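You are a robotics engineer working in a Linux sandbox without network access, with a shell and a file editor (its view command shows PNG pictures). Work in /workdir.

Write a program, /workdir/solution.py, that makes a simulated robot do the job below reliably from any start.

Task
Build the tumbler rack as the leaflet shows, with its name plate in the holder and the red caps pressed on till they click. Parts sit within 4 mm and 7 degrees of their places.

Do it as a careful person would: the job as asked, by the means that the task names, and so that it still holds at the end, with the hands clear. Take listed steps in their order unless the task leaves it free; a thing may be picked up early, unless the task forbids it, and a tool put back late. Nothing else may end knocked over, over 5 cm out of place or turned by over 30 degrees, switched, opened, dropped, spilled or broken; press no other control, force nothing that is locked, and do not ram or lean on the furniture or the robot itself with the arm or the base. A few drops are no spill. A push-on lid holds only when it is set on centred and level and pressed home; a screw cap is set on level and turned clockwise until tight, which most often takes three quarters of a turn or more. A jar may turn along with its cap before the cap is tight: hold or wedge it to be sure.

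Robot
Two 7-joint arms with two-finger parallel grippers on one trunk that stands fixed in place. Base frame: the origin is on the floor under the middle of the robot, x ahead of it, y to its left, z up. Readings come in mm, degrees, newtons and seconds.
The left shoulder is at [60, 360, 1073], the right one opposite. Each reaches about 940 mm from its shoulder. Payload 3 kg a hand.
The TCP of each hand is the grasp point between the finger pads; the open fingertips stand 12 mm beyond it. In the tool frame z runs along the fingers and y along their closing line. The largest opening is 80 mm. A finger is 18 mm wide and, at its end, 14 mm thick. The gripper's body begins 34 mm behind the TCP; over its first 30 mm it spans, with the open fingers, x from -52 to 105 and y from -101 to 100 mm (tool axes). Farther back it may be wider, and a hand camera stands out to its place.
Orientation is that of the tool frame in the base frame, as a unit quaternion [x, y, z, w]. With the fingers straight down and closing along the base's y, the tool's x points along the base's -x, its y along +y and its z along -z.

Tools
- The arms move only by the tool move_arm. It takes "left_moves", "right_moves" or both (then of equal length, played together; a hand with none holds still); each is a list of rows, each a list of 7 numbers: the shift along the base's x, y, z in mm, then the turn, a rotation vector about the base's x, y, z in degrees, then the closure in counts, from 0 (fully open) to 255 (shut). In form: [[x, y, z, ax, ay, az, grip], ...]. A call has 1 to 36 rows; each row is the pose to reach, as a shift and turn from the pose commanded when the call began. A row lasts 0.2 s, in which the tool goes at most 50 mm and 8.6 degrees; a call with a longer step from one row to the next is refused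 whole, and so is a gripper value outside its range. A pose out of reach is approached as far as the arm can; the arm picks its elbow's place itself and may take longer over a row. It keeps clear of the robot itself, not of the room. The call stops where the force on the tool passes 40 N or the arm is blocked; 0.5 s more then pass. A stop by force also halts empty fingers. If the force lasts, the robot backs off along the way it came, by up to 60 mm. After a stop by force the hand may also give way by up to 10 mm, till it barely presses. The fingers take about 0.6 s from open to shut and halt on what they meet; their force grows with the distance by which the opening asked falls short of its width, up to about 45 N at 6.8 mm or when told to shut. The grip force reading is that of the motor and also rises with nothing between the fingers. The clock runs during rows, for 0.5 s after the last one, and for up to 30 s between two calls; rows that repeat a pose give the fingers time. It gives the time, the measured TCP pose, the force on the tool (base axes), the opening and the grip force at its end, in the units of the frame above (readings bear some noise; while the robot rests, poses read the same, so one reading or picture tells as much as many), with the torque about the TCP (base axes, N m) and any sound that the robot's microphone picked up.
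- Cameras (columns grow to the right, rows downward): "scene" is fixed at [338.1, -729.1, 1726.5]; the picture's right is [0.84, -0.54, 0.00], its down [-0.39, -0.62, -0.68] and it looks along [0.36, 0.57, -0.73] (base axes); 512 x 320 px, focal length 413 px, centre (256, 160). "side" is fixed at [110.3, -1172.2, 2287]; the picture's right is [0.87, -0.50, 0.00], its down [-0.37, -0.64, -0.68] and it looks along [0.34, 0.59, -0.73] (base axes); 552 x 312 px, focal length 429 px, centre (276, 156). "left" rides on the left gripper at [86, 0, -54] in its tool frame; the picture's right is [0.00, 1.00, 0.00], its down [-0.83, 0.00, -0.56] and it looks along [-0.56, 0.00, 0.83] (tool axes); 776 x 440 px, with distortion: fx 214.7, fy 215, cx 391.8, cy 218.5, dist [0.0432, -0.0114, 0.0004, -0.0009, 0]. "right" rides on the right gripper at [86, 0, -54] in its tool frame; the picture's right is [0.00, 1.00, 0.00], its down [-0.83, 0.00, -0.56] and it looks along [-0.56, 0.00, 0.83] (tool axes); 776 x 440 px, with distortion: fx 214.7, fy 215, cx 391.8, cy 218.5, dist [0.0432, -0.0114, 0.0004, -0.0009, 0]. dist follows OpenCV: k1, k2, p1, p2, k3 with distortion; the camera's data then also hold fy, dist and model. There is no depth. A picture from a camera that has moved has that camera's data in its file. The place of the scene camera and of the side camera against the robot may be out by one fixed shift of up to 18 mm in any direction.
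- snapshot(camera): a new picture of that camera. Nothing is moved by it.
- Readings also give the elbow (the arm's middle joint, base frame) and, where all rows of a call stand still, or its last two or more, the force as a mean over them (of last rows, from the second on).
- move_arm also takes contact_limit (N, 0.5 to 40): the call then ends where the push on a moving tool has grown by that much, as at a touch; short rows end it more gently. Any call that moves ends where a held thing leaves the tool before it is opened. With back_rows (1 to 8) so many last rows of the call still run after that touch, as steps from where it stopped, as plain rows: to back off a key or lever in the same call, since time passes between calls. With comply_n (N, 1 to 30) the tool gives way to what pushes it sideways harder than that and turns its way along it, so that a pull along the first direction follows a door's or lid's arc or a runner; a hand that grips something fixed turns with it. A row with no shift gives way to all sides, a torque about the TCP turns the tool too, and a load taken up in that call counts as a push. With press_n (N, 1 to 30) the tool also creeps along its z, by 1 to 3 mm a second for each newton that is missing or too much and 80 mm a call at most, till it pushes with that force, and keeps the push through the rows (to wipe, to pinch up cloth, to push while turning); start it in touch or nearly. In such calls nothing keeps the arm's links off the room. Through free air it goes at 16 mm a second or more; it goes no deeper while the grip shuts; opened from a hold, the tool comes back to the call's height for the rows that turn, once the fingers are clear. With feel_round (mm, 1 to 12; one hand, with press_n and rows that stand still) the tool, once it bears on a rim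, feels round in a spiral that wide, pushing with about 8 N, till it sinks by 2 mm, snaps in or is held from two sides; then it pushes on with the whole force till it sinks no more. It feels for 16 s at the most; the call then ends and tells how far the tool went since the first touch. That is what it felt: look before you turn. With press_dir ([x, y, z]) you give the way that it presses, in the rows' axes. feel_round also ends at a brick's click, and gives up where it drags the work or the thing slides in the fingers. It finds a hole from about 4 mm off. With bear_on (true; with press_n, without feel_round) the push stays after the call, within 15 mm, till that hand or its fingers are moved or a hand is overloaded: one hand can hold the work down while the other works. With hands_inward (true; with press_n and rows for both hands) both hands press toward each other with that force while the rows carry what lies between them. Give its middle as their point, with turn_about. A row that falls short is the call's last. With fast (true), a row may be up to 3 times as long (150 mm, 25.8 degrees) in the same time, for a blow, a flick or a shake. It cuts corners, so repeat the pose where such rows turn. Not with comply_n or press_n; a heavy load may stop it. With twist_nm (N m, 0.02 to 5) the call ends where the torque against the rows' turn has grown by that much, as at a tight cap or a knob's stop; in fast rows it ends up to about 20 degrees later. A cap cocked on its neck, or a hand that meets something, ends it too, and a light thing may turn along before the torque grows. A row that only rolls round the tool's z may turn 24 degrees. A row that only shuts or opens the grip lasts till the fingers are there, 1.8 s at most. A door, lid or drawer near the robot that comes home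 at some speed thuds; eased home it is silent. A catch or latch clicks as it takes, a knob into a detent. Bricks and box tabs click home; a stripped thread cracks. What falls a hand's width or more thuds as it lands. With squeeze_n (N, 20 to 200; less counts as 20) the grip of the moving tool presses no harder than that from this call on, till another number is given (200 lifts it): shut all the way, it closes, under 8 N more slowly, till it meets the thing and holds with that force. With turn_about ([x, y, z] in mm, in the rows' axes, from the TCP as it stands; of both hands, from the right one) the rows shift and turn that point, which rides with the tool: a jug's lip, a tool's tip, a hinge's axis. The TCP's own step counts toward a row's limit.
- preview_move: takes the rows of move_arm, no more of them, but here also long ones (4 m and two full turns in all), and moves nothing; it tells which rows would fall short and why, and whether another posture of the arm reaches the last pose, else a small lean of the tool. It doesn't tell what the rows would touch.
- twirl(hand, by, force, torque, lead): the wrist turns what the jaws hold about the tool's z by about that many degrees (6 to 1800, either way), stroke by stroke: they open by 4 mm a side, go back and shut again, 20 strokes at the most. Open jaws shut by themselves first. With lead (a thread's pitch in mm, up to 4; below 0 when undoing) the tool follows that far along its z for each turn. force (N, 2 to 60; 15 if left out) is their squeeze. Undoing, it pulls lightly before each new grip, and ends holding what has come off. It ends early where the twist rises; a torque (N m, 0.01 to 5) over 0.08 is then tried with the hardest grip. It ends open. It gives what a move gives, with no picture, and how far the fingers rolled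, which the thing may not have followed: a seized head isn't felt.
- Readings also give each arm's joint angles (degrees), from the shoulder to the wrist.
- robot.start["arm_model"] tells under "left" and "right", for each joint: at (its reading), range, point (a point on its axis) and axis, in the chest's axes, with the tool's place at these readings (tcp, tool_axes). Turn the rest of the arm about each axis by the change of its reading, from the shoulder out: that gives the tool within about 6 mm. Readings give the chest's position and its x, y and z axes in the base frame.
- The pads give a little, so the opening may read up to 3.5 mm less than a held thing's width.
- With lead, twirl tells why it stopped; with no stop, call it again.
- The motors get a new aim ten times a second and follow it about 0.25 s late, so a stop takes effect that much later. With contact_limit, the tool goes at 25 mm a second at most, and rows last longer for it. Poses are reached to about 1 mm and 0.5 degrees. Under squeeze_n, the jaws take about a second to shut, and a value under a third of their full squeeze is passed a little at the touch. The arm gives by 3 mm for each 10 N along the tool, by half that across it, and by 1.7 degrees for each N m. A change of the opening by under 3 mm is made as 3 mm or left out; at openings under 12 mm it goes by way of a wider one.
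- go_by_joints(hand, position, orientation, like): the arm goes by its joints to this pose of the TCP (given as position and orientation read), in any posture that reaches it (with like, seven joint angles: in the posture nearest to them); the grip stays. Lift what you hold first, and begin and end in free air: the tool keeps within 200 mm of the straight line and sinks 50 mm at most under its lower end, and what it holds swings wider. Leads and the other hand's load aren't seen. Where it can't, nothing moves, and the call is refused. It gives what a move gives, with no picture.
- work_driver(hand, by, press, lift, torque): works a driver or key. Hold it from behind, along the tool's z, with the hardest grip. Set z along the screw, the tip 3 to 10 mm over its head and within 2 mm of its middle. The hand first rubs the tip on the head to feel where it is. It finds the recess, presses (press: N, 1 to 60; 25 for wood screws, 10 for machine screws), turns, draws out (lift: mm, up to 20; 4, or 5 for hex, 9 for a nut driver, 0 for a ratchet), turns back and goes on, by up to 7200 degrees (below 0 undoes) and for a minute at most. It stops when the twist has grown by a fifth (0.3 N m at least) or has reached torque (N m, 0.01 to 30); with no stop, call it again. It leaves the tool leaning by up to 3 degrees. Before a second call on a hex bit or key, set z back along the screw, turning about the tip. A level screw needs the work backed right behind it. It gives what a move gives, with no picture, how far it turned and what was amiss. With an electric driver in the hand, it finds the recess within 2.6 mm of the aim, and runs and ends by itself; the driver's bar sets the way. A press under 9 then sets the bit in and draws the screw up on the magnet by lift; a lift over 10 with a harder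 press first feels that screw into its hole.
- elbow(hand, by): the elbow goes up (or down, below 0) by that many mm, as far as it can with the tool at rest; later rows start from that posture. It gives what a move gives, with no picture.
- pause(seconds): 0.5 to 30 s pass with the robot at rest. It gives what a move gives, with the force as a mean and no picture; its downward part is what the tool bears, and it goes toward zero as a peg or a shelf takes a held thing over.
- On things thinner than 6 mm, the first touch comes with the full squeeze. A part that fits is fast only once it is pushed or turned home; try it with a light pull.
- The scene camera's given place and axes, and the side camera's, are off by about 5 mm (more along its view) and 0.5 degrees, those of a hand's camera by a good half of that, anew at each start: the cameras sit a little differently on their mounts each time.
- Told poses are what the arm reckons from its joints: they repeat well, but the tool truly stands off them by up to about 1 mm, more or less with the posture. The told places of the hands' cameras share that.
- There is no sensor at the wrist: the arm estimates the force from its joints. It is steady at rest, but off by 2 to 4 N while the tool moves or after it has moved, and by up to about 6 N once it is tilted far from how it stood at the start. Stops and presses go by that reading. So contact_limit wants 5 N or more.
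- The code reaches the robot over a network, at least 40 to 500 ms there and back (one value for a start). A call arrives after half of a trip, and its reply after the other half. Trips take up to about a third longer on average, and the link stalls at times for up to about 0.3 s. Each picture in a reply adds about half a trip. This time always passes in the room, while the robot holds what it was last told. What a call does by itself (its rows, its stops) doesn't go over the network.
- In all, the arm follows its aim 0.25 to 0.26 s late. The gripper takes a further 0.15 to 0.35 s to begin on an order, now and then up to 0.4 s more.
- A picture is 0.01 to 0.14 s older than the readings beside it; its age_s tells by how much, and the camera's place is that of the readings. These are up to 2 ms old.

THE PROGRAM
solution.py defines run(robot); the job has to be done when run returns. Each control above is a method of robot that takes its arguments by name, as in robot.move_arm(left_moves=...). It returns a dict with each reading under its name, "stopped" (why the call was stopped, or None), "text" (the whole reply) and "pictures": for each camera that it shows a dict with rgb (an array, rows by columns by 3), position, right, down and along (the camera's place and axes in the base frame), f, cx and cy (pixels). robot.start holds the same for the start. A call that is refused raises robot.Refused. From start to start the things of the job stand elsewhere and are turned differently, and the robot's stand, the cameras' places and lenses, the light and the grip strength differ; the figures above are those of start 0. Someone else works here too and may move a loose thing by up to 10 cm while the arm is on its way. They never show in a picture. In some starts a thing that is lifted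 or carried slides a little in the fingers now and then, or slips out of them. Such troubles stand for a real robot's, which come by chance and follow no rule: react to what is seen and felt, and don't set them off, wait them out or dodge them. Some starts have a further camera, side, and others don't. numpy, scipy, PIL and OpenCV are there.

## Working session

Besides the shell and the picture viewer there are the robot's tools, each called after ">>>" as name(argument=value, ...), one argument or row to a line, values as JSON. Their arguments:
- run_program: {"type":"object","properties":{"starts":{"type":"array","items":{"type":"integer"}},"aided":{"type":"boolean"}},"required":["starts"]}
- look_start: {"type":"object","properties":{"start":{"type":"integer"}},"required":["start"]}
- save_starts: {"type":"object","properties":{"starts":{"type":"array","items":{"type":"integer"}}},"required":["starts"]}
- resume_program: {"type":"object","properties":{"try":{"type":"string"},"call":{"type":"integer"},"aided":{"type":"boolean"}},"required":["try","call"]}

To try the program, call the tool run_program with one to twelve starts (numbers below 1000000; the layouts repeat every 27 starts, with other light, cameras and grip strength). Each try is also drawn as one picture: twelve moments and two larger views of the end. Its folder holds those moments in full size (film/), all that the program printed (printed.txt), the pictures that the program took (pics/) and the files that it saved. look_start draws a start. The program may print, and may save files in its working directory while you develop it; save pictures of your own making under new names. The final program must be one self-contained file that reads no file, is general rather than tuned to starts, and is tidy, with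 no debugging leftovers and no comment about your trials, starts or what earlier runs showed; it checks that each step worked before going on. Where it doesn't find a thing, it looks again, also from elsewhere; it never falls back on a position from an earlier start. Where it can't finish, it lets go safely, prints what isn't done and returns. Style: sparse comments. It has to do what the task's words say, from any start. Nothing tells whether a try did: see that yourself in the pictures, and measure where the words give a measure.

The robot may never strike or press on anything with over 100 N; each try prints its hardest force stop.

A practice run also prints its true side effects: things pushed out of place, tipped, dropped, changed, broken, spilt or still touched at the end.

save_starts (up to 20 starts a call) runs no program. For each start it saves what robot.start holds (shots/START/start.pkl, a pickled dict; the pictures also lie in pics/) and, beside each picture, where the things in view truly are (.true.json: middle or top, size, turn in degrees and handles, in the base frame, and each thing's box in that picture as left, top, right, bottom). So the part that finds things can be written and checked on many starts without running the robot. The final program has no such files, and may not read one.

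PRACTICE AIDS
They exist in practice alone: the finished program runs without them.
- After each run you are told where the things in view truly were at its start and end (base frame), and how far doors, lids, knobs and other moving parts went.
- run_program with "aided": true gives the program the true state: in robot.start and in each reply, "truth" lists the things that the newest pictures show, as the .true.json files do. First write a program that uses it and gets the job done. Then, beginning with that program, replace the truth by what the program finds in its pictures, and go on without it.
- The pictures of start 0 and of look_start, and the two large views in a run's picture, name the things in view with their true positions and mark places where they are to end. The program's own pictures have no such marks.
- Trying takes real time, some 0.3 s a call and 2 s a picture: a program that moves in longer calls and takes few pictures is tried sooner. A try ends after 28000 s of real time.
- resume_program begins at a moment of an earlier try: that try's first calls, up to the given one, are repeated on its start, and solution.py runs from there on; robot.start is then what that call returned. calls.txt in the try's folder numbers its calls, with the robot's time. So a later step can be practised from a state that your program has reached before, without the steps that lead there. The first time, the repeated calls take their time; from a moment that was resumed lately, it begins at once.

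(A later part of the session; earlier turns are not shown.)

```bash
cd /workdir && cat src/70_plan.py
```

```text
# ---------------------------------------------------------------- planning

Grasp = collections.namedtuple("Grasp", "pose width opening cost")  # pose: the tool in the part's frame
Plan = collections.namedtuple("Plan", "hand part grasp seat target next_grasp", defaults=[None] * 3)
STAND_OFF = 55


def skimming(point, heading, pitch):
    """A tool pose above the point, with the lowest corner of its fingertips at that height."""
    return raised(tool_at(point, heading, pitch), 15.3 * np.cos(np.radians(abs(pitch) - 36.2)))


def post_grasps():
    holds = ((82, 0, 22, 0), (82, 0, 12, 1), (91, 0, 9, 3), (80, 5, 16, 2), (78, 11, 10, 4),
             (58, 4, 16, 3), (58, 11, 10, 4), (30, 4, 16, 4), (34, 11, 10, 5))  # height, set back, play, cost
    skews = ((0, 28, 0), (45, 39.6, 3), (25, 37.2, 6), (65, 37.2, 6))  # heading, width, cost
    for side, pitch in itertools.product(range(0, 360, 90), [*range(-70, 71, 10), *wrap(np.arange(90, 271, 20))]):
        for (z, back, play, cost), (skew, width, extra) in itertools.product(holds, skews):
            yield Grasp(tool_at((0, 0, z), side + skew, pitch) @ shift(z=-back), width, width + play,
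                        cost + extra + min(abs(pitch), 90) / 30 + (pitch < 0))
        if abs(pitch) > 80:
            yield Grasp(tool_at((0, 0, 4), side, pitch) @ shift(z=-3), 16, 30, 10)


def cap_grasps():
    pitches = (0, 10, 20, 28, 38, 46, -20, -30, -35, -40, -45, -52, -57, -62)
    for heading, pitch, (rise, opening) in itertools.product(range(0, 360, 15), pitches, ((1.5, 52), (1.5, 42), (3.2, 44))):
        cost = abs(pitch) / 15 + (pitch < 0) + rise / 2 + (opening < 50)
        yield Grasp(CAP.swung(X * 180) @ skimming((0, 0, rise), heading, pitch), 34, opening, cost + 4)
        for back in (0, 3.5, 6.5) if abs(pitch) > 25 and opening > 42 else (0,):
            yield Grasp(turn(Z * heading) @ skimming((-back * np.sign(pitch), 0, rise), 0, pitch),
                        34, opening, cost + back ** 2 / 16)
    for heading, back in itertools.product(range(0, 360, 15), (3, 8)):
        for pitch in (-120, -90, -60, 60, 90, 120):
            yield Grasp(tool_at((0, 0, 6), heading, pitch) @ shift(z=-back), 34, 46, 4 + back / 4)
        for roll in (-90, 90):
            yield Grasp(tool_at(CAP.middle, heading, 90) @ upright(0, 0, -back - 5, roll), 15, 25, 5 + back / 4)


def span_grasps(shape, spots, heading, pitches):
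    """Grasps of a flat part from edge to edge, for when it lies on a face."""
    width = shape.size[0 if heading else 2]
    depths = [(0, 0.6 - shape.high[1], 2), (0, -7, 1), (0, -13, 0)]  # skew, depth of the fingertips, cost
    depths += [(skew * side, depth, cost) for side in (-1, 1)
               for skew, depth, cost in ((5, -4, 3), (10, -7, 3), (10, -14, 1), (16, -11, 4), (16, -18, 2))]
    for face, (x, z), about, pitch, (skew, depth, cost) in itertools.product((-90, 90), spots, (0, 180), pitches, depths):
        frame = shift(x, 0, z) @ turn(X * face) @ turn(Z * (heading + about)) @ turn(X * skew)
        yield Grasp(frame @ skimming((0, 0, depth), 0, pitch), width, width + 8, 3 + cost + abs(pitch) / 20 + abs(x) / 18)


def plate_grasps():
    for (heading, width), pitch in itertools.product(((0, 5), (90, 60), (180, 5), (270, 60)), range(-60, 61, 10)):
        yield Grasp(tool_at((0, 0, 42), heading, pitch), width, width + 16, abs(pitch) / 12 + width / 30)
    for heading, pitch in itertools.product((0, 180), range(0, 360, 20)):
        yield Grasp(tool_at(PLATE.middle, heading, pitch) @ shift(z=-23), 5, 17, 5)
    yield from span_grasps(PLATE, ((0, 25), (-16, 25), (16, 25)), 0, (0, -20, 20, -35, 35))
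    yield from span_grasps(PLATE, ((0, 11), (0, 25), (0, 35)), 90, (0, -20, 20, -35, 35, -45, 45))


def panel_grasps(shape):
    width, top = shape.size[1:]
    for x, heading, pitch in itertools.product((0, -18, 18, -60, 60), (0, 180), range(-40, 41, 10)):
        yield Grasp(tool_at((x, 0, top - 10 + abs(pitch) / 10), heading, pitch), width, 16, abs(pitch) / 12 + abs(x) / 25)
    for point, heading, pitch in itertools.product(face_band(104, 3, top - 3, 26), (0, 180), range(0, 360, 22)):
        yield Grasp(tool_at(point, heading, pitch), width, 16, 5 + abs(point[0]) / 40)
    yield from span_grasps(shape, [(x, top / 2) for x in (0, -18, 18, -52, 52, -77, 77, -96, 96)], 0, (0, -20, 20, -35, 35))


@functools.cache
def grasps(shape):
    """The ways to hold a shape, best first."""
    found = panel_grasps(shape) if shape in PANELS else {POST: post_grasps, CAP: cap_grasps, PLATE: plate_grasps}[shape]()
    return sorted((g for g in found if clearance(placed(g.pose, PALM), shape.boxes, 3) > 2), key=lambda g: g.cost)


def from_above(grasp):
    return grasp.pose[2, 2] < -0.15


def ways_round(shape):
    return [turn(Z * yaw) for yaw in range(0, 360, shape.period or 15)]


def way_out(tool):
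    """The direction in which open fingers best leave what lies between them."""
    closing = tool[:3, 1]
    return unit(Z - closing * closing[2]) if abs(closing[2]) < 0.7 and tool[2, 2] < -0.1 else -tool[:3, 2]


def swept(tool, gap, direction):
    return join(placed(moved(tool, direction * by), hand_boxes(gap)) for by in (0, 12, 30, STAND_OFF))


def strain(hand, tool):
    """What a tool pose costs the arm; infinite where it is out of reach."""
    reach = spare_reach(hand, tool)
    if reach < 2.5 or tool[2, 2] > 0.2 or reach > 400:
        return np.inf
    twist, roll = wrist_angles(hand, tool)
    stretch = 25 / (reach + 3) + 3 * max(5 - reach, 0)
    return stretch + 25 / (164 - abs(roll)) + (twist / 90) ** 4 if abs(roll) < 156 and twist < 120 else np.inf


def fingertip_at(point, heading, lean):
    """A tool pose whose shut fingertips touch the point from above."""
    tool = moved(tool_at(point, heading), np.r_[0, 0, 0, lean])
    return tool @ shift(*np.clip(20 * tool[2, :3], -1, 1) * (9, 12, 12.3))


def straddle(plan):
    """Tool poses that bring the fingers round a part; one that barely fits is first pushed by one finger."""
    tool, grasp = plan.part.pose @ plan.grasp.pose, plan.grasp.pose
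    if plan.grasp.opening <= OPEN:
        return [tool]
    skew = grasp[2, 1] * grasp[2, 2]
    side = -np.sign(skew if abs(skew) > 0.01 else tool[2, 1] + 1e-6)
    second_tip = apply(grasp, [(x, -side * OPEN / 2, 12) for x in (-9, 9)])[:, 1] * np.sign(grasp[1, 2])
    roll = np.degrees((second_tip.max() + plan.part.shape.high[1] + 5) / 92)
    tip = shift(0, side * 52, 12)
    return [tool @ shift(y=side * out) @ tip @ turn(X * side * by) @ inv(tip)
            for by, out in ((roll, 3), (roll, -3.5), (0, -4.5))]


def route(hand, start, goal, body, things, laden):
    """Rows that lead over the things to a goal; a load is kept low, if need be by a way round."""
    def over(vias):
        poses = np.array([start] + way(hand, [start, *vias, goal], 9, 2.6))
        lowest = np.full(len(poses), min(start[2, 3], goal[2, 3])) if low else poses[:, 2, 3].copy()
        poses[:, 2, 3], heights = 0, lowest.copy()
        boxes = np.array([placed(pose, body) for pose in poses])
        blocked = np.arange(len(poses))
        while len(blocked) and heights.max() < 1100:
            lifted = boxes[blocked]
            lifted[:, :, 0, 2] += heights[blocked, None]
            blocked = blocked[clearances(join(lifted), things, margin).reshape(len(blocked), -1).min(1) < margin]
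            heights[blocked] += 8
        heights[[0, -1]] = np.maximum(heights[[0, -1]], (start[2, 3], goal[2, 3]))
        apart = abs(np.subtract.outer(*[np.arange(len(poses))] * 2))
        poses[:, 2, 3] = (heights - 15 * np.maximum(apart - 3, 0)).max(1)
        strained = vias and max(strain(hand, pose) for pose in poses) == np.inf
        return np.inf if strained else (poses[:, 2, 3] - lowest + 40).sum(), list(poses)

    stride, margin = (28, 14) if laden else (45, 22)
    low = laden and max(start[2, 2], goal[2, 2]) < -0.6
    if close_to(start, goal, 15, 8):
        return way(hand, [start, goal])
    halfway = way(hand, [start, goal], 5, 2)
    halfway = halfway[len(halfway) // 2]
    detours = [[moved(halfway, np.r_[x - halfway[0, 3], y, 0])] for x in (640, 720, 800) for y in (-90, 0, 90)]
    poses = min(map(over, [[], *detours] if low else [[]]), key=lambda option: option[0])[1]
    rows = poses[:1]
    for pose, following in zip(poses[1:], poses[2:]):
        if not close_to(rows[-1], following, stride, 8):
            rows.append(pose)
    return halting(hand, [start, poses[0]], stride) + rows[1:] + poses[-1:] * 2 + way(hand, [poses[-1], goal], stride)


def cheapest(branches, limit=np.inf):
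    """The cheapest plan, with its cost, in a tree whose forks are iterators of (added cost, branch)."""
    order = itertools.count()
    queue = [(0.0, next(order), branches)]
    while queue:
        cost, _, branch = heapq.heappop(queue)
        if isinstance(branch, Plan):
            return cost, branch
        for extra, further in branch:
            if cost + extra < limit:
                heapq.heappush(queue, (cost + extra, next(order), further))
    return np.inf, None


class Planner:
    """Finds how to get a part to a seat: straight, by way of the table, or by way of the other hand."""

    def __init__(self, scene, shape, shunned):
        self.scene, self.shape, self.shunned = scene, shape, shunned
        self.solid, self.things = join([scene.ground, scene.rack_boxes()]), join([scene.ground, scene.screens()])
        self.others = functools.cache(lambda part: join([scene.fixtures] + [p.boxes for p in scene.loose if p is not part]))
        self.free_seats, self.spots, self.takers, self.pushers = map(
            functools.cache, (self.find_seats, self.find_spots, self.find_takers, self.find_pushers))

    def effort(self, hand, tool):
        return strain(hand, tool) + 8 * sum(close_to(tool, pose, 10, 14) for pose in self.shunned[hand])

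    def crowding(self, boxes, part):
        if clearance(boxes, self.solid, 2) < 0.3:
            return np.inf
        room = clearance(boxes, self.others(part), 12)
        return (12 - room) ** 2 / 30 if room > 0.5 else np.inf

    def cramp(self, hand, *tools):
        """The cost of bringing the forearm near to things."""
        room = clearance(join(wrist_boxes(hand, tool) for tool in tools), self.things, 28)
        return 28 - room if room > 4 else np.inf

    def picks(self, parts, then):
        def reach(plan):
            tool = plan.part.pose @ plan.grasp.pose
            yield self.effort(plan.hand, tool), room(plan, tool)

        def room(plan, tool):
            boxes = join([swept(tool, plan.grasp.opening, way_out(tool)), swept(tool, plan.grasp.width, Z)])
            yield self.crowding(boxes, plan.part) + self.cramp(plan.hand, tool), then(plan)

        for part, hand, grasp in itertools.product(parts, HANDS, grasps(self.shape)):
            yield grasp.cost, reach(Plan(hand, part, grasp))

    def hardship(self, parts):
        """The cost of just taking up the easiest of the parts."""
        return cheapest(self.picks(parts, lambda plan: [(0, plan)]))[0]

    def openings(self):
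        """The first moves; parts that have fallen on the rack or on other parts come before the rest."""
        scene, parts = self.scene, self.scene.at_hand(self.shape)
        rack = placed(scene.floor, box(-140, 140, -140, 140, 0, 200))
        fallen = [part for part in parts if clearance(part.boxes, join(
            [rack] + [placed(shift(z=25), other.boxes) for other in scene.loose if other is not part])) < -1]
        return [(0, self.moves(fallen)), (200, self.moves([part for part in parts if part not in fallen]))]

    def moves(self, parts):
        """To take one of the parts, or to shove one that lies or leans badly."""
        lying = [part for part in parts if self.shape is CAP or abs(part.pose[2, 2]) < 0.8]
        hardship = self.hardship(parts)
        shove = cheapest(self.shoves(lying), hardship - 3)[1] if hardship > (11 if self.shape in PANELS else 9) else None
        yield 0, shove or self.picks(parts, self.onward)
        yield 40, self.rightings([part for part in parts if self.shape.period == 180
                                  and abs(part.pose[2, 2]) > 0.6 and tilt_of(part.pose) > 6])
        yield 100, self.shoves(lying if hardship < np.inf else [])

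    def onward(self, plan):
        yield 0, self.to_seats(plan)
        yield 5, self.to_spots(plan)
        yield 12, self.to_other_hand(plan)

    def to_place(self, plan, seat, pose):
        def room(target):
            tool = target @ plan.grasp.pose
            boxes = join([placed(tool, finger_boxes(plan.grasp.width)), swept(tool, plan.grasp.width + 14, Z)])
            yield self.crowding(boxes, plan.part) + self.cramp(plan.hand, tool), plan._replace(seat=seat, target=target)

        for target in pose @ ways_round(self.shape) if from_above(plan.grasp) else ():
            swing = abs(wrap(yaw_of(target @ inv(plan.part.pose))))
            yield self.effort(plan.hand, target @ plan.grasp.pose) + swing / 200, room(target)

    def to_seats(self, plan):
        for rank, seat in enumerate(self.free_seats(plan.part)):
            yield 7 * rank ** 0.5, self.to_place(plan, seat, self.scene.floor @ seat.pose)

    def to_spots(self, plan):
        for cost, spot in self.spots():
            yield cost, self.to_place(plan, None, spot)

    def find_seats(self, part):
        """The open seats that no other loose part lies across, the farthest first."""
        floor, home = self.scene.floor, SHOULDER["left" if self.shape in PANELS else "right"]
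        seats = [seat for seat in self.scene.open_seats(self.shape)
                 if clearance(placed(floor, grown(seat.boxes, seat.depth * Z)), self.others(part)) > -1]
        return sorted(seats, key=lambda seat: -norm(apply(floor, seat.middle) - home))

    def find_spots(self):
        """Free places to stand a part on, each with the cost of taking it on from there."""
        scene, shape = self.scene, self.shape
        spots = []
        for x, y in [(0, 0), *itertools.product((-112, -75, -40, 10), (-290, -240, -195, 190, 240))]:
            middle = scene.floor[:3, 3] + (x, y, 0)
            levels = scene.level(middle + CORNERS * 22)
            for yaw in {POST: (0, 30, 60), CAP: (0,)}.get(shape, ()):
                spot = upright(*middle[:2], levels[0], yaw_of(scene.floor) + yaw)
                if not np.ptp(levels) and clearance(placed(spot, grown(shape.boxes, [22, 22, -1])), scene.screens()) > 0:
                    near_edge = (x < -50) * shape.size[2] / 15
                    spots.append((cheapest(self.picks([Part(shape, spot)], self.to_seats), 25)[0] + near_edge, spot))
        return spots

    def find_takers(self, hand, part):
        """The grasps with which a hand may take a part over, each with the cost of going on with it."""
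        takers = [(grasp.cost + cheapest(self.to_seats(Plan(hand, part, grasp)))[0], grasp)
                  for grasp in itertools.islice(filter(from_above, grasps(self.shape)), 100)]
        return sorted((taker for taker in takers if taker[0] < np.inf), key=lambda taker: taker[0])

    def to_other_hand(self, plan):
        def room(grasp):
            return swept(grasp.pose, min(grasp.width + 20, OPEN), -grasp.pose[:3, 2])

        giver = room(plan.grasp)
        takers = (taker for taker in self.takers(OTHER[plan.hand], plan.part) if clearance(giver, room(taker[1]), 9) > 8)
        for cost, grasp in itertools.islice(takers, 4):
            yield cost, self.meetings(plan._replace(next_grasp=grasp))

    def overhang(self, part, pose, point):
        """How far a point lies outside of the places where the part, so posed, bears on things."""
        outline = apply(pose, self.shape.edges[:, :3])
        feet = np.float32(outline[inside(outline, grown(join([self.solid, self.others(part)]), 3.5)), :2])
        return max(0, -cv2.pointPolygonTest(cv2.convexHull(feet), tuple(point[:2]), True)) if len(feet) else np.inf

    def find_pushers(self, part):
        """The ways to set shut fingertips on a part without tipping it, best first."""
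        middle, sides = part.middle, (part.pose[:3, :3] * self.shape.size).T[np.argsort(-self.shape.size)[:2]]
        shares = [(-0.25, 0), (0.25, 0), *itertools.product((-0.42, 0.42), (0, -0.3, 0.3))]
        if self.shape is CAP:
            middle, sides, shares = middle + 7 * part.pose[2, 2] * part.pose[:3, 2], 34 * np.eye(2, 3), circle(0.12, 6)
        leans = [-pitch * turn(Z * toward)[:3, 1]
                 for pitch in (15, 24, 31, 38, 48) for toward in (-70, -30, 0, 30, 70)] + [0 * Y]
        pushers = []
        for share in [(0, 0), *shares]:
            if abs(share[0]) > 0.3 and len(pushers) >= 40:
                break
            above = middle + share @ sides + 300 * Z
            point = above - Z * free_sight(above, -Z[None], part.boxes)
            tipping = min(self.overhang(part, part.pose, point), norm(share @ sides)) / 3
            for hand, heading, lean in itertools.product(HANDS, range(0, 360, 15), leans):
                tool = fingertip_at(point, heading, lean)
                cost = self.effort(hand, tool) + 4 * norm(share) + tipping + norm(lean) / 20
                if cost < np.inf and self.crowding(swept(tool, 0, Z), part) < np.inf:
                    pushers.append((cost, hand, tool, share @ sides))
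        return sorted(pushers, key=lambda pusher: pusher[0])

    def push(self, hand, part, tool, step):
        """The plan, if there is room for it, that draws a part along under shut fingertips."""
        tools = [moved(tool, by) for by in np.linspace(0, step, int(norm(step) / 12) + 2)]
        if strain(hand, tools[-1]) < np.inf:
            boxes = join(placed(tool, hand_boxes(0)) for tool in tools)
            yield (self.crowding(boxes, part) + self.cramp(hand, *tools) / 3,
                   Plan(hand, part, Grasp(inv(part.pose) @ tool, 0, 0, 0), target=moved(part.pose, step)))

    def rightings(self, parts):
        """Plans that draw the top edge of a flat part away from what it leans on."""
        size = self.shape.size
        for part, share, hand, heading, lean, aside in itertools.product(
                parts, (0, -0.1, 0.1, -0.3, 0.3), HANDS, range(0, 360, 90), range(-45, 46, 15), (2, 4, 6)):
            face = part.pose[:3, 1] * np.copysign(1, part.pose[2, 1])
            away = unit(face * (1, 1, 0))
            top = apply(part.pose, self.shape.middle + size * (share, *np.copysign(0.5, part.pose[2, 1:3])))
            tool = fingertip_at(top + aside * away, yaw_of(part.pose) + heading, lean * away)
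            if self.scene.is_safe(part.middle + away * size[2]) and self.crowding(swept(tool, 0, Z), part) < np.inf:
                yield (self.effort(hand, tool) + 8 * abs(share) + abs(lean) / 20 + aside / 2,
                       self.push(hand, part, tool, away * size[2] * (face[2] + 0.25)))

    def shoves(self, parts):
        """Plans that drag a part under the fingertips to where it can be taken."""
        def slide(part, step):
            up = upmost_axis(part.pose)
            steps = np.linspace(0, step, int(norm(step) / 12) + 2)
            underside = corners(part.boxes)[:, 2].max() - abs(up @ part.pose[:3, :3]) @ self.shape.size - TABLE
            climbs = np.clip(steps @ up / -up[2], 0, MAT_TOP * (underside > MAT_TOP + 1))[:, None] * Z
            things = join([self.solid, self.others(part)])
            path = join(placed(moved(part.pose, by), self.shape.boxes) for by in steps + climbs)
            if (clearances(things, path, 0) > clearances(things, part.boxes, 0) - 1.5).all():
                for cost, *_ in self.pushers(part)[:1]:
                    yield cost, prospects(part, step, cost)

        def prospects(part, step, least):
            target = moved(part.pose, step)
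            flat = rested(self.shape, target, self.scene.level)
            sinks = (self.overhang(part, target, part.middle + step)
                     and clearance(placed(flat, self.shape.boxes), self.solid) > -2)
            after = Part(self.shape, flat if sinks else target)
            domed = self.shape is CAP  # fingertips slide off unless they bear behind its top
            ways = [(cost + 3 * domed * max(offset @ unit(step) + 2, 0), self.push(hand, part, tool, step))
                    for cost, hand, tool, offset in self.pushers(part)]
            cost, plan = cheapest(sorted(ways, key=lambda option: option[0])[:150])
            if plan:
                yield cost - least, ease(plan, after)

        def ease(plan, after):
            scene = copy.copy(self.scene)
            scene.loose = [part for part in scene.loose if part is not plan.part]
            yield min(Planner(scene, self.shape, self.shunned).hardship([after]) / 3,
                      10 + abs(after.middle[0] - 680) / 10), plan

        comb = self.scene.mats["left"]  # a drag across its teeth takes the mat along
        for part, heading, distance in itertools.product(parts, range(0, 360, 15), (20, 35, 60, 100, 150, 200)):
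            step = turn(Z * heading)[:3, 0] * distance
            on_comb = lies_over(part.middle, comb, MAT) and part.middle[2] > TABLE + 25
            if self.scene.is_safe(part.middle + step) and not (on_comb and abs(step @ comb[:3, 1]) > 20):
                yield distance / (12 if self.shape is CAP else 50), slide(part, step)

    def meetings(self, plan):
        """Poses in the air at which both hands can hold the part, each coming from its own side."""
        def room(target):
            limbs = [join([placed(target @ pose, PALM), arm_boxes(hand, target @ pose)]) for hand, pose in holds.items()]
            if clearance(*limbs) > 5 and clearance(join(limbs + [placed(target, self.shape.boxes)]), things) > 25:
                yield 0, plan._replace(target=target)

        holds = {plan.hand: plan.grasp.pose, OTHER[plan.hand]: plan.next_grasp.pose}
        things = self.scene.screens(plan.part)
        square_on = shift(*-self.shape.middle)
        between = apply(holds["left"], -207 * Z) - apply(holds["right"], -207 * Z)
        square_on = turn(Rotation.align_vectors([Y], [between])[0].as_rotvec(degrees=True)) @ square_on
        y = self.scene.floor[1, 3] - (0 if self.shape in PANELS else 200)
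        for z, yaw, roll in itertools.product((950, 1030), (0, -30, 30), range(0, 360, 20)):
            target = upright(680, y, z, yaw) @ turn(Y * roll) @ square_on
            yield sum(self.effort(hand, target @ pose) + 1 + (target @ pose)[2, 2]
                      for hand, pose in holds.items()) / 3, room(target)
```

```bash
cd /workdir && cat src/50_arms.py && cat dev/t72.py
```

```text
# ---------------------------------------------------------------- arms

SHOULDER = {hand: np.array([60.0, 360.0 * side, 1073.0]) for hand, side in SIDE.items()}
FULL_STRETCH = 719.3
OPEN = 80.0
GIVE = 0.66  # mm for each newton of a press
WRIST = join(placed(shift(88) @ turn(Y * angle), box(-43, 43, -50, 128, -18, 18)) for angle in (0, 45, 90, 135))


def wrist_of(hand, tool):
    axis = tool[:3, 2]
    behind = tool[:3, 3] - 207 * axis
    toward = SHOULDER[hand] - behind
    return behind + 88 * unit(toward - axis * (toward @ axis))


def spare_reach(hand, tool):
    return FULL_STRETCH - norm(wrist_of(hand, tool) - SHOULDER[hand])


def elbow_of(hand, wrist):
    span = SHOULDER[hand] - wrist
    return wrist + 0.55 * span + Z * np.sqrt(max(0.0, 393 ** 2 - (0.55 * norm(span)) ** 2))


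def wrist_angles(hand, tool):
    """Estimates of the forearm's twist and of the tool's roll, each from the middle of its range."""
    forearm = unit(tool[:3, 3] - 207 * tool[:3, 2] + 90 * Z - elbow_of(hand, wrist_of(hand, tool)))
    toward, under = -forearm @ tool[:3, :3], unit(forearm * forearm[2] - Z)
    twist = np.arccos(np.clip(tool[:3, 2] @ under / max(norm(toward[:2]), 1e-6), -1, 1))
    return np.degrees(twist), wrap(SIDE[hand] * np.degrees(np.arctan2(toward[1], toward[0])) + 45)


def arm_boxes(hand, tool):
    """Rough boxes round the wrist and the forearm."""
    wrist, behind = wrist_of(hand, tool), tool[:3, 3] - 207 * tool[:3, 2]
    boxes = []
    for a, b, half in ((behind, wrist, 46), (wrist, elbow_of(hand, wrist), 50)):
        along = unit(b - a)
        across = unit(np.cross(along, Z + 1e-3))
        boxes.append([(a + b) / 2, along, across, np.cross(along, across), [norm(b - a) / 2 + 35, half + 20, half]])
    return np.array(boxes)


def wrist_boxes(hand, tool, last_joint=None):
    """The forearm's end, which stands out to one side; the last joint's angle is estimated unless given."""
    x, y, _ = apply(inv(tool), wrist_of(hand, tool))
    return placed(tool @ upright(0, 0, -207, np.degrees(np.arctan2(y, x)) if last_joint is None else -last_joint), WRIST)


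def lean_and_heading(hand, tool):
    """Splits a tool's turn; the heading is counted the way round that the wrist can go."""
    lean = unit(np.cross(-Z, tool[:3, 2])) * np.degrees(np.arccos(np.clip(-tool[2, 2], -1, 1)))
    out = tool[:3, 3] - SHOULDER[hand]
    easy = np.degrees(np.arctan2(out[1], out[0])) - 45 * SIDE[hand]
    about = easy + SIDE[hand] * wrist_angles(hand, tool)[1]
    return np.r_[lean, about + wrap(yaw_of(turn(-lean) @ tool) + 180 - about)]


def way(hand, poses, stride=45.0, twist=8.0):
    """Evenly spaced poses along the legs between the given ones, without the first."""
    steps = []
    for a, b in zip(poses, poses[1:]):
        start, end = (np.r_[pose[:3, 3], lean_and_heading(hand, pose)] for pose in (a, b))
        change = end - start
        count = int(max(norm(change[:3]) / stride, (norm(change[3:6]) + abs(change[6])) / twist)) + 1
        for k in range(1, count + 1):
            at = start + change * k / count
            steps.append(shift(*at[:3]) @ turn(at[3:6]) @ tool_at((0, 0, 0), at[6]))
    return steps


def halting(hand, poses, stride=45.0):
    """Like way, with a halt at each pose so that no corner is cut."""
    legs = [way(hand, leg, stride) for leg in zip(poses, poses[1:]) if not close_to(*leg, 0.5, 0.5)]
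    return [pose for leg in legs for pose in leg + leg[-1:]]


class Arms:
    def __init__(self, robot):
        self.robot, self.reading = robot, robot.start
        self.aim = {hand: self.tool(hand) for hand in HANDS}
        self.opening = {hand: OPEN for hand in HANDS}
        self.clicked = False
        self.sunk = dict.fromkeys(HANDS, 0.0)  # how far a press has left the robot's aim below the tool

    def tool(self, hand):
        pose = shift(*self.reading[hand + "_position"])
        pose[:3, :3] = Rotation.from_quat(self.reading[hand + "_orientation"]).as_matrix()
        return pose

    def gap(self, hand):
        return self.reading[hand + "_finger_gap"]

    def boxes(self, hand):
        return join([placed(self.tool(hand), hand_boxes(self.gap(hand))), arm_boxes(hand, self.tool(hand))])

    def rows(self, hand, poses):
        counts = int(round(255 * (1 - self.opening[hand] / OPEN)))
        rows, spin = [], np.zeros(3)
        for pose in poses:
            step = step_between(self.aim[hand], pose)
            spin = min(step[3:], step[3:] - 360 * unit(step[3:]), key=lambda same, last=spin: norm(same - last))
            rows.append([*map(float, step[:3]), *map(float, spin), counts])
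        return rows

    def call(self, control, **arguments):
        try:
            self.reading = getattr(self.robot, control)(**arguments)
        except self.robot.Refused as refusal:
            raise Setback(f"a move was refused ({refusal})") from refusal
        self.clicked |= bool(re.search("heard:.*(snap|click)", self.reading["text"]))

    def play(self, poses, **options):
        """Runs the poses given for each hand; returns why it stopped early, or None."""
        length = max(len(p) for p in poses.values())
        poses = {hand: p + p[-1:] * (length - len(p)) for hand, p in poses.items()}
        size = 36 if all(close_to(self.aim[hand], pose, np.inf, 160) for hand, p in poses.items() for pose in p) else 20
        for first in range(0, length, size):
            batch = {hand: p[first:first + size] for hand, p in poses.items()}
            self.call("move_arm", **{hand + "_moves": self.rows(hand, p) for hand, p in batch.items()}, **options)
            stopped = self.reading["stopped"]
            LOG.move(self, batch, options)  # DEV
            for hand, p in batch.items():
                lag = step_between(p[-1], self.tool(hand))
                lost = stopped or norm(lag[:3]) > 2.5 or norm(lag[3:]) > 1.2
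                self.aim[hand] = moved(p[-1], lag * (1.0 if lost else 0.3))
                self.sunk[hand] += GIVE * options.get("press_n", 0)
            if stopped:
                return stopped
        return None

    def move(self, hand, *poses, stride=45.0, **options):
        return self.play({hand: way(hand, [self.aim[hand], *poses], stride)}, **options)

    def move_exactly(self, hand, *poses, **options):
        """Moves on from where the tool is read to be, which takes out its standing lag."""
        self.aim[hand] = self.tool(hand)
        return self.move(hand, *poses, **options)

    def withdraw(self, hand, step):
        sunk, self.sunk[hand] = self.sunk[hand], 0.0
        return self.move_exactly(hand, moved(self.tool(hand), step + sunk * Z), stride=45 if sunk else 20)

    def move_both(self, poses):
        return self.play({hand: way(hand, [self.aim[hand], *p]) for hand, p in poses.items()})

    def nudge(self, hand, step, **options):
        return self.move(hand, moved(self.aim[hand], np.asarray(step, float)), **options)

    def grip(self, hand, opening):
        self.opening[hand] = float(np.clip(opening, 0, OPEN))
        self.play({hand: [self.aim[hand]]})

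    def twisted(self, hand):
        return abs(np.array(self.reading[hand + "_joint angles"])[[2, 4]]).max() > 55

    def unwind(self, hand):
        """Brings a twisted arm back to its easy posture; the tool ends where it is."""
        if self.twisted(hand):
            with contextlib.suppress(Setback):
                self.call("go_by_joints", hand=hand, position=self.reading[hand + "_position"],
                          orientation=self.reading[hand + "_orientation"], like=[0, -5, 0, 135, 0, 50, 0])
            self.aim[hand] = self.tool(hand)
            LOG('  unwound', hand, self.reading[hand + "_joint angles"])  # DEV

    def can_follow(self, hand, poses):
        steps = way(hand, [self.aim[hand], *poses], 250, 40)
        try:
            text = self.robot.preview_move(**{hand + "_moves": self.rows(hand, steps)})["text"]
        except self.robot.Refused as refusal:
            LOG('  refused', refusal)  # DEV
            return False
        if "short" in text: LOG('  preview', len(steps), text[:600])  # DEV
        return "short" not in text


import glob,re,collections
import numpy as np
def arr(s): return np.array(s.split(),float)
H=collections.defaultdict(list)
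for f in sorted(glob.glob('/workdir/runs/0[23]*/log.txt')):
    L=open(f).read().split('\n'); run=f.split('/')[3]
    if run<'027': continue
    shape=None
    for i,l in enumerate(L):
        m=re.match(r'(PLAN| plan) (\w+ \w+) (\w+)',l)
        if m: shape=m[2]; seat=' seat ' in l
        if l.startswith('  lowered') and seat:
            s=arr(re.search(r'\[(.*?)\]',l)[1]); H[shape].append(s[2])
            if shape=='post cap' and (s[2]>3 or 'False' in L[i+2]): print(run,s,re.sub(' +',' ',L[i-1])[:150],'|',L[i+2][:70] if 'pressed' in L[i+2] else '')
for k,v in H.items(): print(k,len(v),np.histogram(v,[-9,-2.3,-1,0,1,2,3,5,7,10,20,100])[0])
```

```bash
cd /workdir && python3 dev/t72.py | cut -c1-260 | tail -50; sed -n 1,135p src/20_shapes.py | grep -n -i -A12 "^CAP\|^POST" | head -70; grep -n "Seat\|depth" src/60_scene.py
```

```text
027_start64 [ 0.3  0.7  6.5  0.1 -0.1  0.1]  #310 t501 r 2 [820.6 116. 858.2] [ 11. -43. 194.] err [ 0.3 0.7 9.5 0.1 -0.1 0.1] F [ 1.5 0.6 -0.1] M [-0.13, 0.14, -0.14] gap 32.40 q [ 32 71 -2 49  |   pressed [ 1.4  2.9 -0.9  0.9 -0.9  0.1] True
027_start64 [ 0.7  0.1  1.   0.  -0.4 -0.4]  #379 t601 r 2 [ 576.5 -113. 855.3] [-37. -37. 135.] err [ 0.6 0.1 4. 0. -0.4 -0.4] F [2.6 1.1 0.2] M [-0.18, 0.11, -0.24] gap 33.50 q [ 93 47 -59 126 |   pressed [ 0.6  0.3  0.1 -0.2 -0.4 -0.2] False
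027_start64 [0.4 0.1 1.5 0.2 0.1 0.1]  #390 t614 r 2 [ 576.4 -113. 854.3] [-37. -37. 135.] err [0.4 0.1 4.5 0.2 0.1 0.1] F [3.2 1.6 0.5] M [-0.13, 0.19, -0.28] gap 33.50 q [ 92 46 -58 126  |   pressed [ 0.8  0.2  1.  -0.1 -0.2 -0.1] False
027_start64 [ 0.5  0.3  1.7  0.1 -0.2  0.3]  #402 t634 r 2 [ 578.1 -111.7 854.1] [-48. -27. 120.] err [ 0.4 0.2 4.7 0.1 -0.2 0.3] F [2.1 1.4 2. ] M [-0.13, 0.16, -0.19] gap 33.50 q [ 89 48 -54 1 |   pressed [ 1.1  1.3 -0.7  0.1 -1.  -0. ] False
027_start64 [ 0.8 -0.5  2.7 -0.1 -0.2 -0.1]  #414 t654 r 2 [ 575. -113.8 852.9] [-28. -47. 150.] err [ 0.7 -0.4 5.6 -0.1 -0.2 -0.1] F [2.5 1.3 1. ] M [-0.21, 0.16, -0.39] gap 33.20 q [ 98 50 -66 |   pressed [ 0.1 -0.6  1.7 -0.5 -0.1 -0.1] False
027_start64 [-0.3  0.1  2.8  0.3  0.1  0.3]  #428 t681 r 2 [ 584.7 -122.1 852.4] [ 47. 27. -60.] err [-0.3 0. 5.7 0.3 0.1 0.3] F [-1.8 -0.3 2.3] M [-0.28, -0.02, -0.1] gap 33.20 q [ 27 37 -19 10 |   pressed [-0.1 -0.3  1.   0.6  0.8  0.3] False
027_start64 [-0.2 -0.7  3.3  0.1  0.2  0.1]  #440 t701 r 2 [ 585.8 -120.9 852.4] [ 38. 38. -45.] err [-0.2 -0.7 6.3 0.1 0.2 0.1] F [ 0.8 -1.9 2.1] M [-0.06, 0.06, -0.19] gap 33.20 q [ 25 42 -17  |   pressed [ 0.9 -0.5  2.8 -0.2  0.4  0.2] False
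027_start64 [ 0.5 -0.4  2.9 -0.1 -0.2  0.1]  #452 t720 r 2 [ 586.7 -119.8 852.7] [ 26. 45. -30.] err [ 0.5 -0.4 5.9 -0.1 -0.2 0.1] F [ 0.4 -1. 2. ] M [0.07, 0.08, -0.18] gap 32.90 q [ 25 46 -15  |   pressed [ 2.2  0.9  1.8  1.  -0.5  0.2] False
027_start77 [-0.  -0.4  8.6 -0.1  0.2  0.1]  #381 t606 r 2 [ 583.1 -164.9 856.3] [ 7. -26. 14.] err [ 0. -0.3 11.6 -0.1 0.2 0.1] F [ 1.7 -0.3 0.5] M [0.05, 0.2, 0.08] gap 33.30 q [ 33 19 -10 141 | 
029_start12 [ 0.5  0.1  7.  -0.1  0.  -0.2]  #453 t793 r 2 [584.1 -75.8 848.7] [-51. -31. 121.] err [ 0.5 0.2 10. -0.1 0. -0.2] F [-2.4 -0.6 6.3] M [0.9, 0.2, 0.12] gap 32.40 q [ 51 37 -9 106 -5 | 
029_start12 [ 0.2 -0.4  6.8  0.2  0.2  0.3]  #463 t810 r 2 [584. -75.7 848.9] [-51. -31. 121.] err [ 0.2 -0.5 9.8 0.2 0.2 0.3] F [ 0.3 -0.3 6.3] M [0.9, 0.42, -0.17] gap 32.40 q [ 50 36 -8 107 - |   pressed [ 1.2  0.1  5.4 -0.8  0.2  0.2] False
029_start12 [ 0.7 -0.   5.1 -0.1 -0.2 -0.2]  #475 t838 r 2 [583.8 -75.6 848.7] [-41. -44. 136.] err [ 0.7 0. 8.1 -0.1 -0.2 -0.2] F [-1.4 -1.5 7.5] M [0.76, 0.47, -0.12] gap 32.40 q [ 51 32 -9 11 |   pressed [ 0.9  0.1  4.5 -0.5 -0.5 -0.5] False
029_start12 [ 0.2 -0.4  6.6 -0.3  0.1 -0. ]  #487 t865 r 2 [583.6 -75.9 848.5] [-28. -52. 151.] err [ 0.2 -0.3 9.6 -0.3 0.1 -0. ] F [-2.4 0.3 6.4] M [0.57, 0.51, -0.17] gap 32.40 q [ 49 28 -11 1 |   pressed [ 1.4  1.3  5.5  0.4 -0.9 -0.1] False
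029_start12 [ 0.9  0.5  5.9  0.6 -0.4  0.2]  #500 t901 r 2 [585.8 -77.7 848.8] [ 51. 31. -59.] err [ 0.8 0.4 8.9 0.6 -0.4 0.2] F [4.9 0.5 4.7] M [-0.61, 0.2, 0.61] gap 32.40 q [ -5 41 22 103 46  |   pressed [ 2.6  0.7  5.   1.4 -0.8  0.3] False
029_start12 [ 0.6  0.5  5.7 -0.1 -0.2 -0.1]  #512 t931 r 2 [586.5 -78. 849.5] [ 39. 41. -44.] err [ 0.6 0.5 8.7 -0.1 -0.2 -0.1] F [ 4.6 -1.4 1.4] M [-0.07, 0.34, 0.42] gap 32.40 q [-2 46 20 93 3 |   pressed [ 0.8  1.   4.9  0.2  0.2 -0.2] False
029_start12 [-0.6 -0.5  5.6 -0.  -0.  -0.2]  #524 t962 r 2 [586.9 -77.5 849.8] [ 26. 48. -29.] err [-0.6 -0.5 8.6 -0. -0. -0.2] F [ 5.2 -1.3 2.6] M [-0.14, 0.23, 0.48] gap 32.40 q [ 2 50 19 82 2 |   pressed [ 0.2 -0.2  4.9 -0.5  0.5 -0.1] False
029_start12 [ 0.3  0.4  5.6  0.3 -0.   0. ]  #536 t993 r 2 [584.5 -78.3 849.9] [ 47. -26. -119.] err [ 0.3 0.4 8.6 0.3 -0. 0. ] F [-0.4 -0.9 4.5] M [-0.23, 0.45, -0.01] gap 32.40 q [ -1 27 27 12 |   pressed [ 0.7  0.9  5.1  0.5 -0.2  0.1] False
029_start12 [ 0.9  0.7  5.8  0.4 -0.   0. ]  #548 t1023 r 2 [584.3 -78. 850. ] [ 38. -36. -134.] err [ 0.9 0.7 8.7 0.4 -0. 0. ] F [-2.1 -0.6 5.6] M [-0.24, 0.51, -0.19] gap 32.40 q [ 6 26 22 122 |   pressed [ 1.2  1.3  4.6  0.2 -0.4 -0. ] False
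029_start12 [ 0.6 -0.5  5.8 -0.1  0.1  0.1]  #561 t1060 r 2 [585.7 -75.1 849.9] [-48. 26. 61.] err [ 0.6 -0.4 8.8 -0.1 0.1 0.1] F [ 2.6 -1.5 3.8] M [0.42, -0.15, -0.16] gap 32.20 q [ 42 60 -9 61 |   pressed [ 2.2 -0.1  4.6 -0.8 -1.  -0. ] False
029_start12 [ 0.4  0.3  6.   0.2 -0.1 -0.1]  #581 t1118 r 2 [585.1 -75.5 848.8] [-54. -33. 122.] err [ 0.3 0.3 9. 0.2 -0.1 -0.1] F [-0.7 -0.7 7.3] M [0.82, 0.33, -0.06] gap 32.20 q [ 52 38 -9 10 |   pressed [ 0.6  0.5  5.3 -0.4 -0.1 -0.3] False
029_start12 [ 0.2  0.1  5.   0.4 -0.4  0.4]  #593 t1156 r 2 [584.6 -75.8 848.5] [-43. -46. 137.] err [ 0.1 0.1 8. 0.4 -0.4 0.4] F [-4.6 -1.4 7.2] M [0.78, 0.39, 0.17] gap 32.20 q [ 52 33 -10 115 |   pressed [ 0.6  0.4  4.4  0.  -0.7  0.3] False
029_start12 [ 0.4  0.3  5.6  0.5 -0.2  0.4]  #605 t1192 r 2 [584.2 -75.9 849.1] [-30. -55. 151.] err [ 0.4 0.2 8.6 0.5 -0.2 0.4] F [-3. -0.7 8.3] M [0.71, 0.52, -0.17] gap 32.20 q [ 50 29 -11 12 |   pressed [ 1.5  2.3  4.5  1.  -0.9  0.3] False
029_start12 [0.2 0.8 6.3 0.2 0.1 0. ]  #618 t1237 r 2 [585.9 -77.2 848.5] [ 52. 32. -59.] err [0.2 0.7 9.3 0.2 0.1 0. ] F [ 6.3 -0.5 3.7] M [-0.45, 0.33, 0.7] gap 32.20 q [ -7 42 24 102 45 |   pressed [ 2.5  0.8  5.1  1.3 -0.7  0.2] False
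029_start12 [ 0.3  0.3  5.3  0.1 -0.1 -0. ]  #630 t1276 r 2 [586.3 -77.3 848.9] [ 41. 44. -43.] err [ 0.3 0.3 8.3 0.1 -0.1 -0. ] F [ 4.4 -1.2 1.3] M [-0.27, 0.33, 0.49] gap 32.20 q [-4 48 22 91  |   pressed [ 0.9  0.4  4.4  0.3  0.4 -0.3] False
029_start12 [-0.   0.1  5.9  0.1  0.   0.1]  #642 t1317 r 2 [586.2 -76.8 849. ] [ 28. 53. -28.] err [-0. 0.1 8.9 0.1 0. 0.1] F [ 5.6 -0.2 2.2] M [-0.34, 0.21, 0.52] gap 32.20 q [ 0 54 22 78 23 9 |   pressed [ 0.2  0.1  5.  -0.4  0.8  0.1] False
029_start12 [ 0.1 -0.3  5.7  0.4 -0.2  0. ]  #654 t1358 r 2 [584.7 -77.7 849.5] [ 51. -28. -118.] err [ 0.1 -0.3 8.7 0.4 -0.2 0. ] F [0.3 1.2 8.3] M [-0.6, 0.53, -0.1] gap 32.20 q [ -6 28 30 126 |   pressed [ 0.6  0.2  4.6  1.1 -0.1  0.3] False
029_start12 [ 0.5  0.5  4.5  0.2  0.  -0.2]  #666 t1394 r 2 [584.6 -77.5 849.9] [ 42. -39. -133.] err [ 0.5 0.5 7.5 0.2 0. -0.2] F [-1.5 0.7 6.3] M [-0.45, 0.6, -0.23] gap 32.20 q [ 1 26 25 125  |   pressed [ 0.6  1.1  3.5  0.3 -0.7  0. ] False
029_start12 [ 0.4 -0.3  4.2  0.1  0.   0.1]  #680 t1440 r 2 [584.1 -75.7 849.2] [-42. -44. 137.] err [ 0.4 -0.3 7.2 0.1 0. 0.1] F [-0.4 -1.3 9.9] M [0.87, 0.5, -0.14] gap 32.20 q [107 74 -68 121 |   pressed [ 0.1 -0.3  3.8 -0.  -0.3  0.1] False
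033_start10 [ 0.3  0.4  6.5  0.5  0.1 -0.3]  #348 t642 r 2 [820.1 116.8 857.7] [ 10. -39. 195.] err [ 0.3 0.3 9.5 0.5 0.1 -0.3] F [ 0.6 -0.2 -0.5] M [-0.19, -0.23, 0.08] gap 32.80 q [ 22 75 23 4 |   pressed [ 3.2  1.  -4.6  0.9 -1.1 -0.1] True
033_start16 [ 0.   0.1 -4.2 -0.  -0.3 -0. ]  #542 t1068 r 2 [ 823.5 -110.9 935.7] [ 14. -24. 31.] err [-0.5 0.2 -1.2 -0. -0.3 -0. ] F [ 0.9 0.6 -2.3] M [0.18, 0.08, 0.27] gap 32.10 q [ 4 44 16 8 |   pressed [  0.2  -0.2 -51.1   0.   -0.4  -0. ] False
033_start2 [-0.4  0.9  9.5  0.   0.2  0.4]  #454 t819 r 2 [579. 116.1 853.2] [-0. 4. 2.] err [-0.3 0.9 12.5 0. 0.2 0.4] F [ 1.4 -1.3 0.5] M [0.02, -0.09, 0.16] gap 32.20 q [44 43 -2 85 5 55 37] | 
033_start20 [ 1.2 -0.1  7.9 -0.   0.  -0.2]  #509 t889 l 2 [819.5 164. 852.9] [ 2. -0. -105.] err [ 1.2 -0.1 10.9 -0. 0. -0.2] F [ 0.3 -0.4 1.4] M [0.14, 0.1, -0.12] gap 33.20 q [ 7 61 15 54 -17 | 
033_start23 [ 0.8 -0.2 11.3 -0.1 -0.1 -0. ]  #617 t1136 r 2 [599.6 71.2 858. ] [ 29. -30. 44.] err [ 0.7 -0.2 14.3 -0.1 -0.1 -0. ] F [-0.9 -1.8 2. ] M [0.0, 0.04, -0.23] gap 32.80 q [ 24 37 17 1 | 
035_start477 [ 0.8  0.7  7.4  0.1 -0.1 -0.2]  #301 t471 r 2 [807.3 99. 859.1] [ 17. -21. 39.] err [ 0.8 0.7 10.4 0.1 -0.1 -0.2] F [-1.4 0.4 0.1] M [0.06, -0.02, -0.07] gap 32.80 q [ 39 70 -16 47  | 
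035_start565 [ 0.4 -0.5 10.5 -0.1  0.2  0.1]  #466 t864 r 2 [ 576.1 -116.2 857.7] [-28. -7. 103.] err [ 0.4 -0.5 13.5 -0.1 0.2 0.1] F [-0.6 -0.5 -0.3] M [-0.04, 0.17, 0.07] gap 32.80 q [ 64 30 -3 | 
035_start626 [ 0.6  0.8  6.3  0.1 -0.3 -0.1]  #318 t520 r 2 [ 820.5 -115.3 856.4] [ 2. -8. 16.] err [ 0.5 0.8 9.3 0.1 -0.3 -0.1] F [0.9 1.2 0.3] M [-0.24, 0.22, 0.18] gap 32.40 q [ 30 58 -19 63 1 |   pressed [ 2.9  1.2  0.1  0.3 -1.2  0. ] True
035_start685 [ 1.4 -0.1  8.3  0.4 -0.1 -0.1]  #331 t537 r 2 [ 808.8 -125.9 859. ] [ 60. -20. -109.] err [ 1.4 -0.2 11.3 0.4 -0.1 -0.1] F [0.2 0.5 1.6] M [-0.09, 0.21, 0.09] gap 32.50 q [-4 53 19  | 
036_start789 [ 0.5  0.2  8.8  0.3 -0.5  0. ]  #468 t930 r 2 [ 585.5 -116.4 856.3] [ 9. -25. 20.] err [ 0.3 0.1 11.7 0.3 -0.5 0. ] F [-1.2 0. 1.1] M [-0.13, -0.05, 0.06] gap 32.50 q [ 33 21 -8 138 | 
036_start789 [ 0.5  0.5  8.3  0.2  0.1 -0. ]  #478 t945 r 2 [ 585.8 -116.7 856.3] [ 9. -25. 19.] err [ 0.5 0.4 11.3 0.2 0.1 -0. ] F [-1.8 -0.9 -2.9] M [-0.14, -0.2, 0.05] gap 32.50 q [ 31 21 -7 1 | 
036_start789 [ 0.4 -0.1  8.8 -0.4 -0.  -0.3]  #489 t967 r 2 [ 585.6 -116.2 856.2] [ 2. -27. 5.] err [ 0.4 0. 11.8 -0.4 -0. -0.3] F [-2.1 -0.6 -2.3] M [-0.15, -0.3, 0.21] gap 32.20 q [ 57 24 -31 1 | 
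036_start789 [ 0.1 -0.1  8.5 -0.6  0.2  0.2]  #500 t991 r 2 [ 586.8 -117.6 856.6] [25. 2. 95.] err [ 0.2 0.1 11.5 -0.6 0.2 0.2] F [ 0.3 -0.3 -1.4] M [0.04, 0.01, 0.28] gap 32.20 q [-23 30 44 125  | 
036_start847 [ 1.   1.   7.1  0.1 -0.7 -0.2]  #300 t576 r 2 [811.8 123. 857.6] [ 11. -39. 196.] err [ 0.8 1. 10.1 0.1 -0.7 -0.2] F [0.4 0.7 0.8] M [-0.17, 0.2, 0.15] gap 32.90 q [ 39 71 -11 50 -1 | 
036_start905 [-0.6 -0.4  4.7  0.2 -0.1  0.1]  #309 t639 r 2 [811.8 129. 858.8] [ 13. -39. 198.] err [-0.6 -0.4 7.8 0.2 -0.1 0.1] F [ 0.2 -2.5 0.3] M [0.2, 0.13, 0.17] gap 32.70 q [ 32 72 2 48 -28 |   pressed [ 1.4  1.7 -6.4  0.5 -1.   0.4] True
036_start934 [ 0.2  0.3  8.9  0.4 -0.4 -0.3]  #337 t542 r 2 [ 821. -113.7 855.9] [ 5. -8. 31.] err [ 0.1 0.2 11.9 0.4 -0.4 -0.3] F [-1.5 -1.4 0.6] M [0.2, -0.01, 0.07] gap 33.00 q [ 36 60 -30 65  | 
name plate 53 [ 0  0  6 42  4  1  0  0  0  0  0]
corner post 226 [  0   0  19 185  12   0   1   0   0   8   1]
rack wall 214 [  0   0  17 186   8   0   0   3   0   0   0]
lower divider 98 [ 0  1 72 21  0  0  0  1  0  3  0]
upper divider 88 [ 0  1 74  9  0  0  0  0  0  0  4]
post cap 209 [ 1  0 10 61 85 15  4 19 12  2  0]
5:POST_PITCH, NOTCH, GRID = 118.0, 118.0 / 3, 216 / 11
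6-FLOOR_TOP, TENON, POST_TOP, PEG_TOP = 24.0, 18.0, 98.0, 107.0
7-MAT_TOP = 8.0
8-
9-
10-def edge(a, b, first, second, spacing, brighter=0):
11-    a, b = np.array(a, float), np.array(b, float)
12-    count = max(1, int(norm(b - a) / spacing))
13-    points = a + (b - a) * ((np.arange(count) + 1) / (count + 1))[:, None]
14-    return np.hstack([points, np.tile(np.r_[unit(b - a), unit(first), unit(second), brighter], (count, 1))])
15-
16-
17-def rim(outline, z, facing, spacing, brighter=0):
--
122:POST = post_shape()
123-WALL = panel_shape("rack wall", "green", [(107, 0), (109, 3.5), (109, 79)] + notch(79, 57), 6, 63,
124-                   [box(-109, 109, -3, 3, 0, 79)])
125-LOWER = panel_shape("lower divider", "yellow", DIVIDER_END + notch(78, 38), 5, 62, DIVIDER_BOXES)
126-UPPER = panel_shape("upper divider", "blue", notch(0, 40)[::-1] + DIVIDER_END, 5, 62, DIVIDER_BOXES)
127-PLATE = Shape("name plate", "white", [prism(rectangle(-30, 30, -2.5, 2.5), 0, 50, 2.4)],
128-              [box(-30, 30, -2.5, 2.5, 0, 50)], 180, face_band(27, 3, 47, 6), face_band(38, -8, 58, 9))
129:CAP = Shape("post cap", "red", [rim(circle(17, 40), 0, -1, 9), rim(circle(17, 40), 12, 1, 9)],
130-            [placed(turn(Z * a), box(-16.6, 16.6, -6.9, 6.9, 0, 14)) for a in (0, 45, 90, 135)], 0)
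131-MAT = Shape("mat", None, [prism(rectangle(-149, 149, -129, 129), 0, MAT_TOP, 6)], [box(-149, 149, -129, 129, 0, MAT_TOP)])
132-PANELS = (WALL, LOWER, UPPER)
133-STEPS = (PLATE, POST, *PANELS, CAP)
134-
135-
16:class Seat(Part):
17:    """A part's place in the floor's frame; depth is the way from its first touch to home."""
19:    def __init__(self, shape, depth, x, y, z, yaw=0.0):
21:        self.depth, self.filled = depth, False
30:                and any(norm(off[:2]) < 8 and -4 < off[2] < self.depth for off in offs))
39:    return ([Seat(PLATE, TENON, -142, 0, foot, 90)]
40:            + [Seat(POST, TENON, x, y, foot) for x, y in square(POST_PITCH)]
41:            + [Seat(WALL, 80, x, y, FLOOR_TOP, 90 * bool(x)) for x, y in fourfold([(POST_PITCH, 0)])]
42:            + [Seat(LOWER, 79, x, 0, FLOOR_TOP, 90) for x in (-NOTCH, NOTCH)]
43:            + [Seat(UPPER, 79, 0, y, FLOOR_TOP) for y in (-NOTCH, NOTCH)]
44:            + [Seat(CAP, PEG_TOP - POST_TOP, x, y, foot + POST_TOP) for x, y in square(POST_PITCH)])
351:        fit = polished(shape, fit_from, [raised(home, z) for z in np.arange(0, seat.depth + 5, 5)], (2, 3, 4))
```

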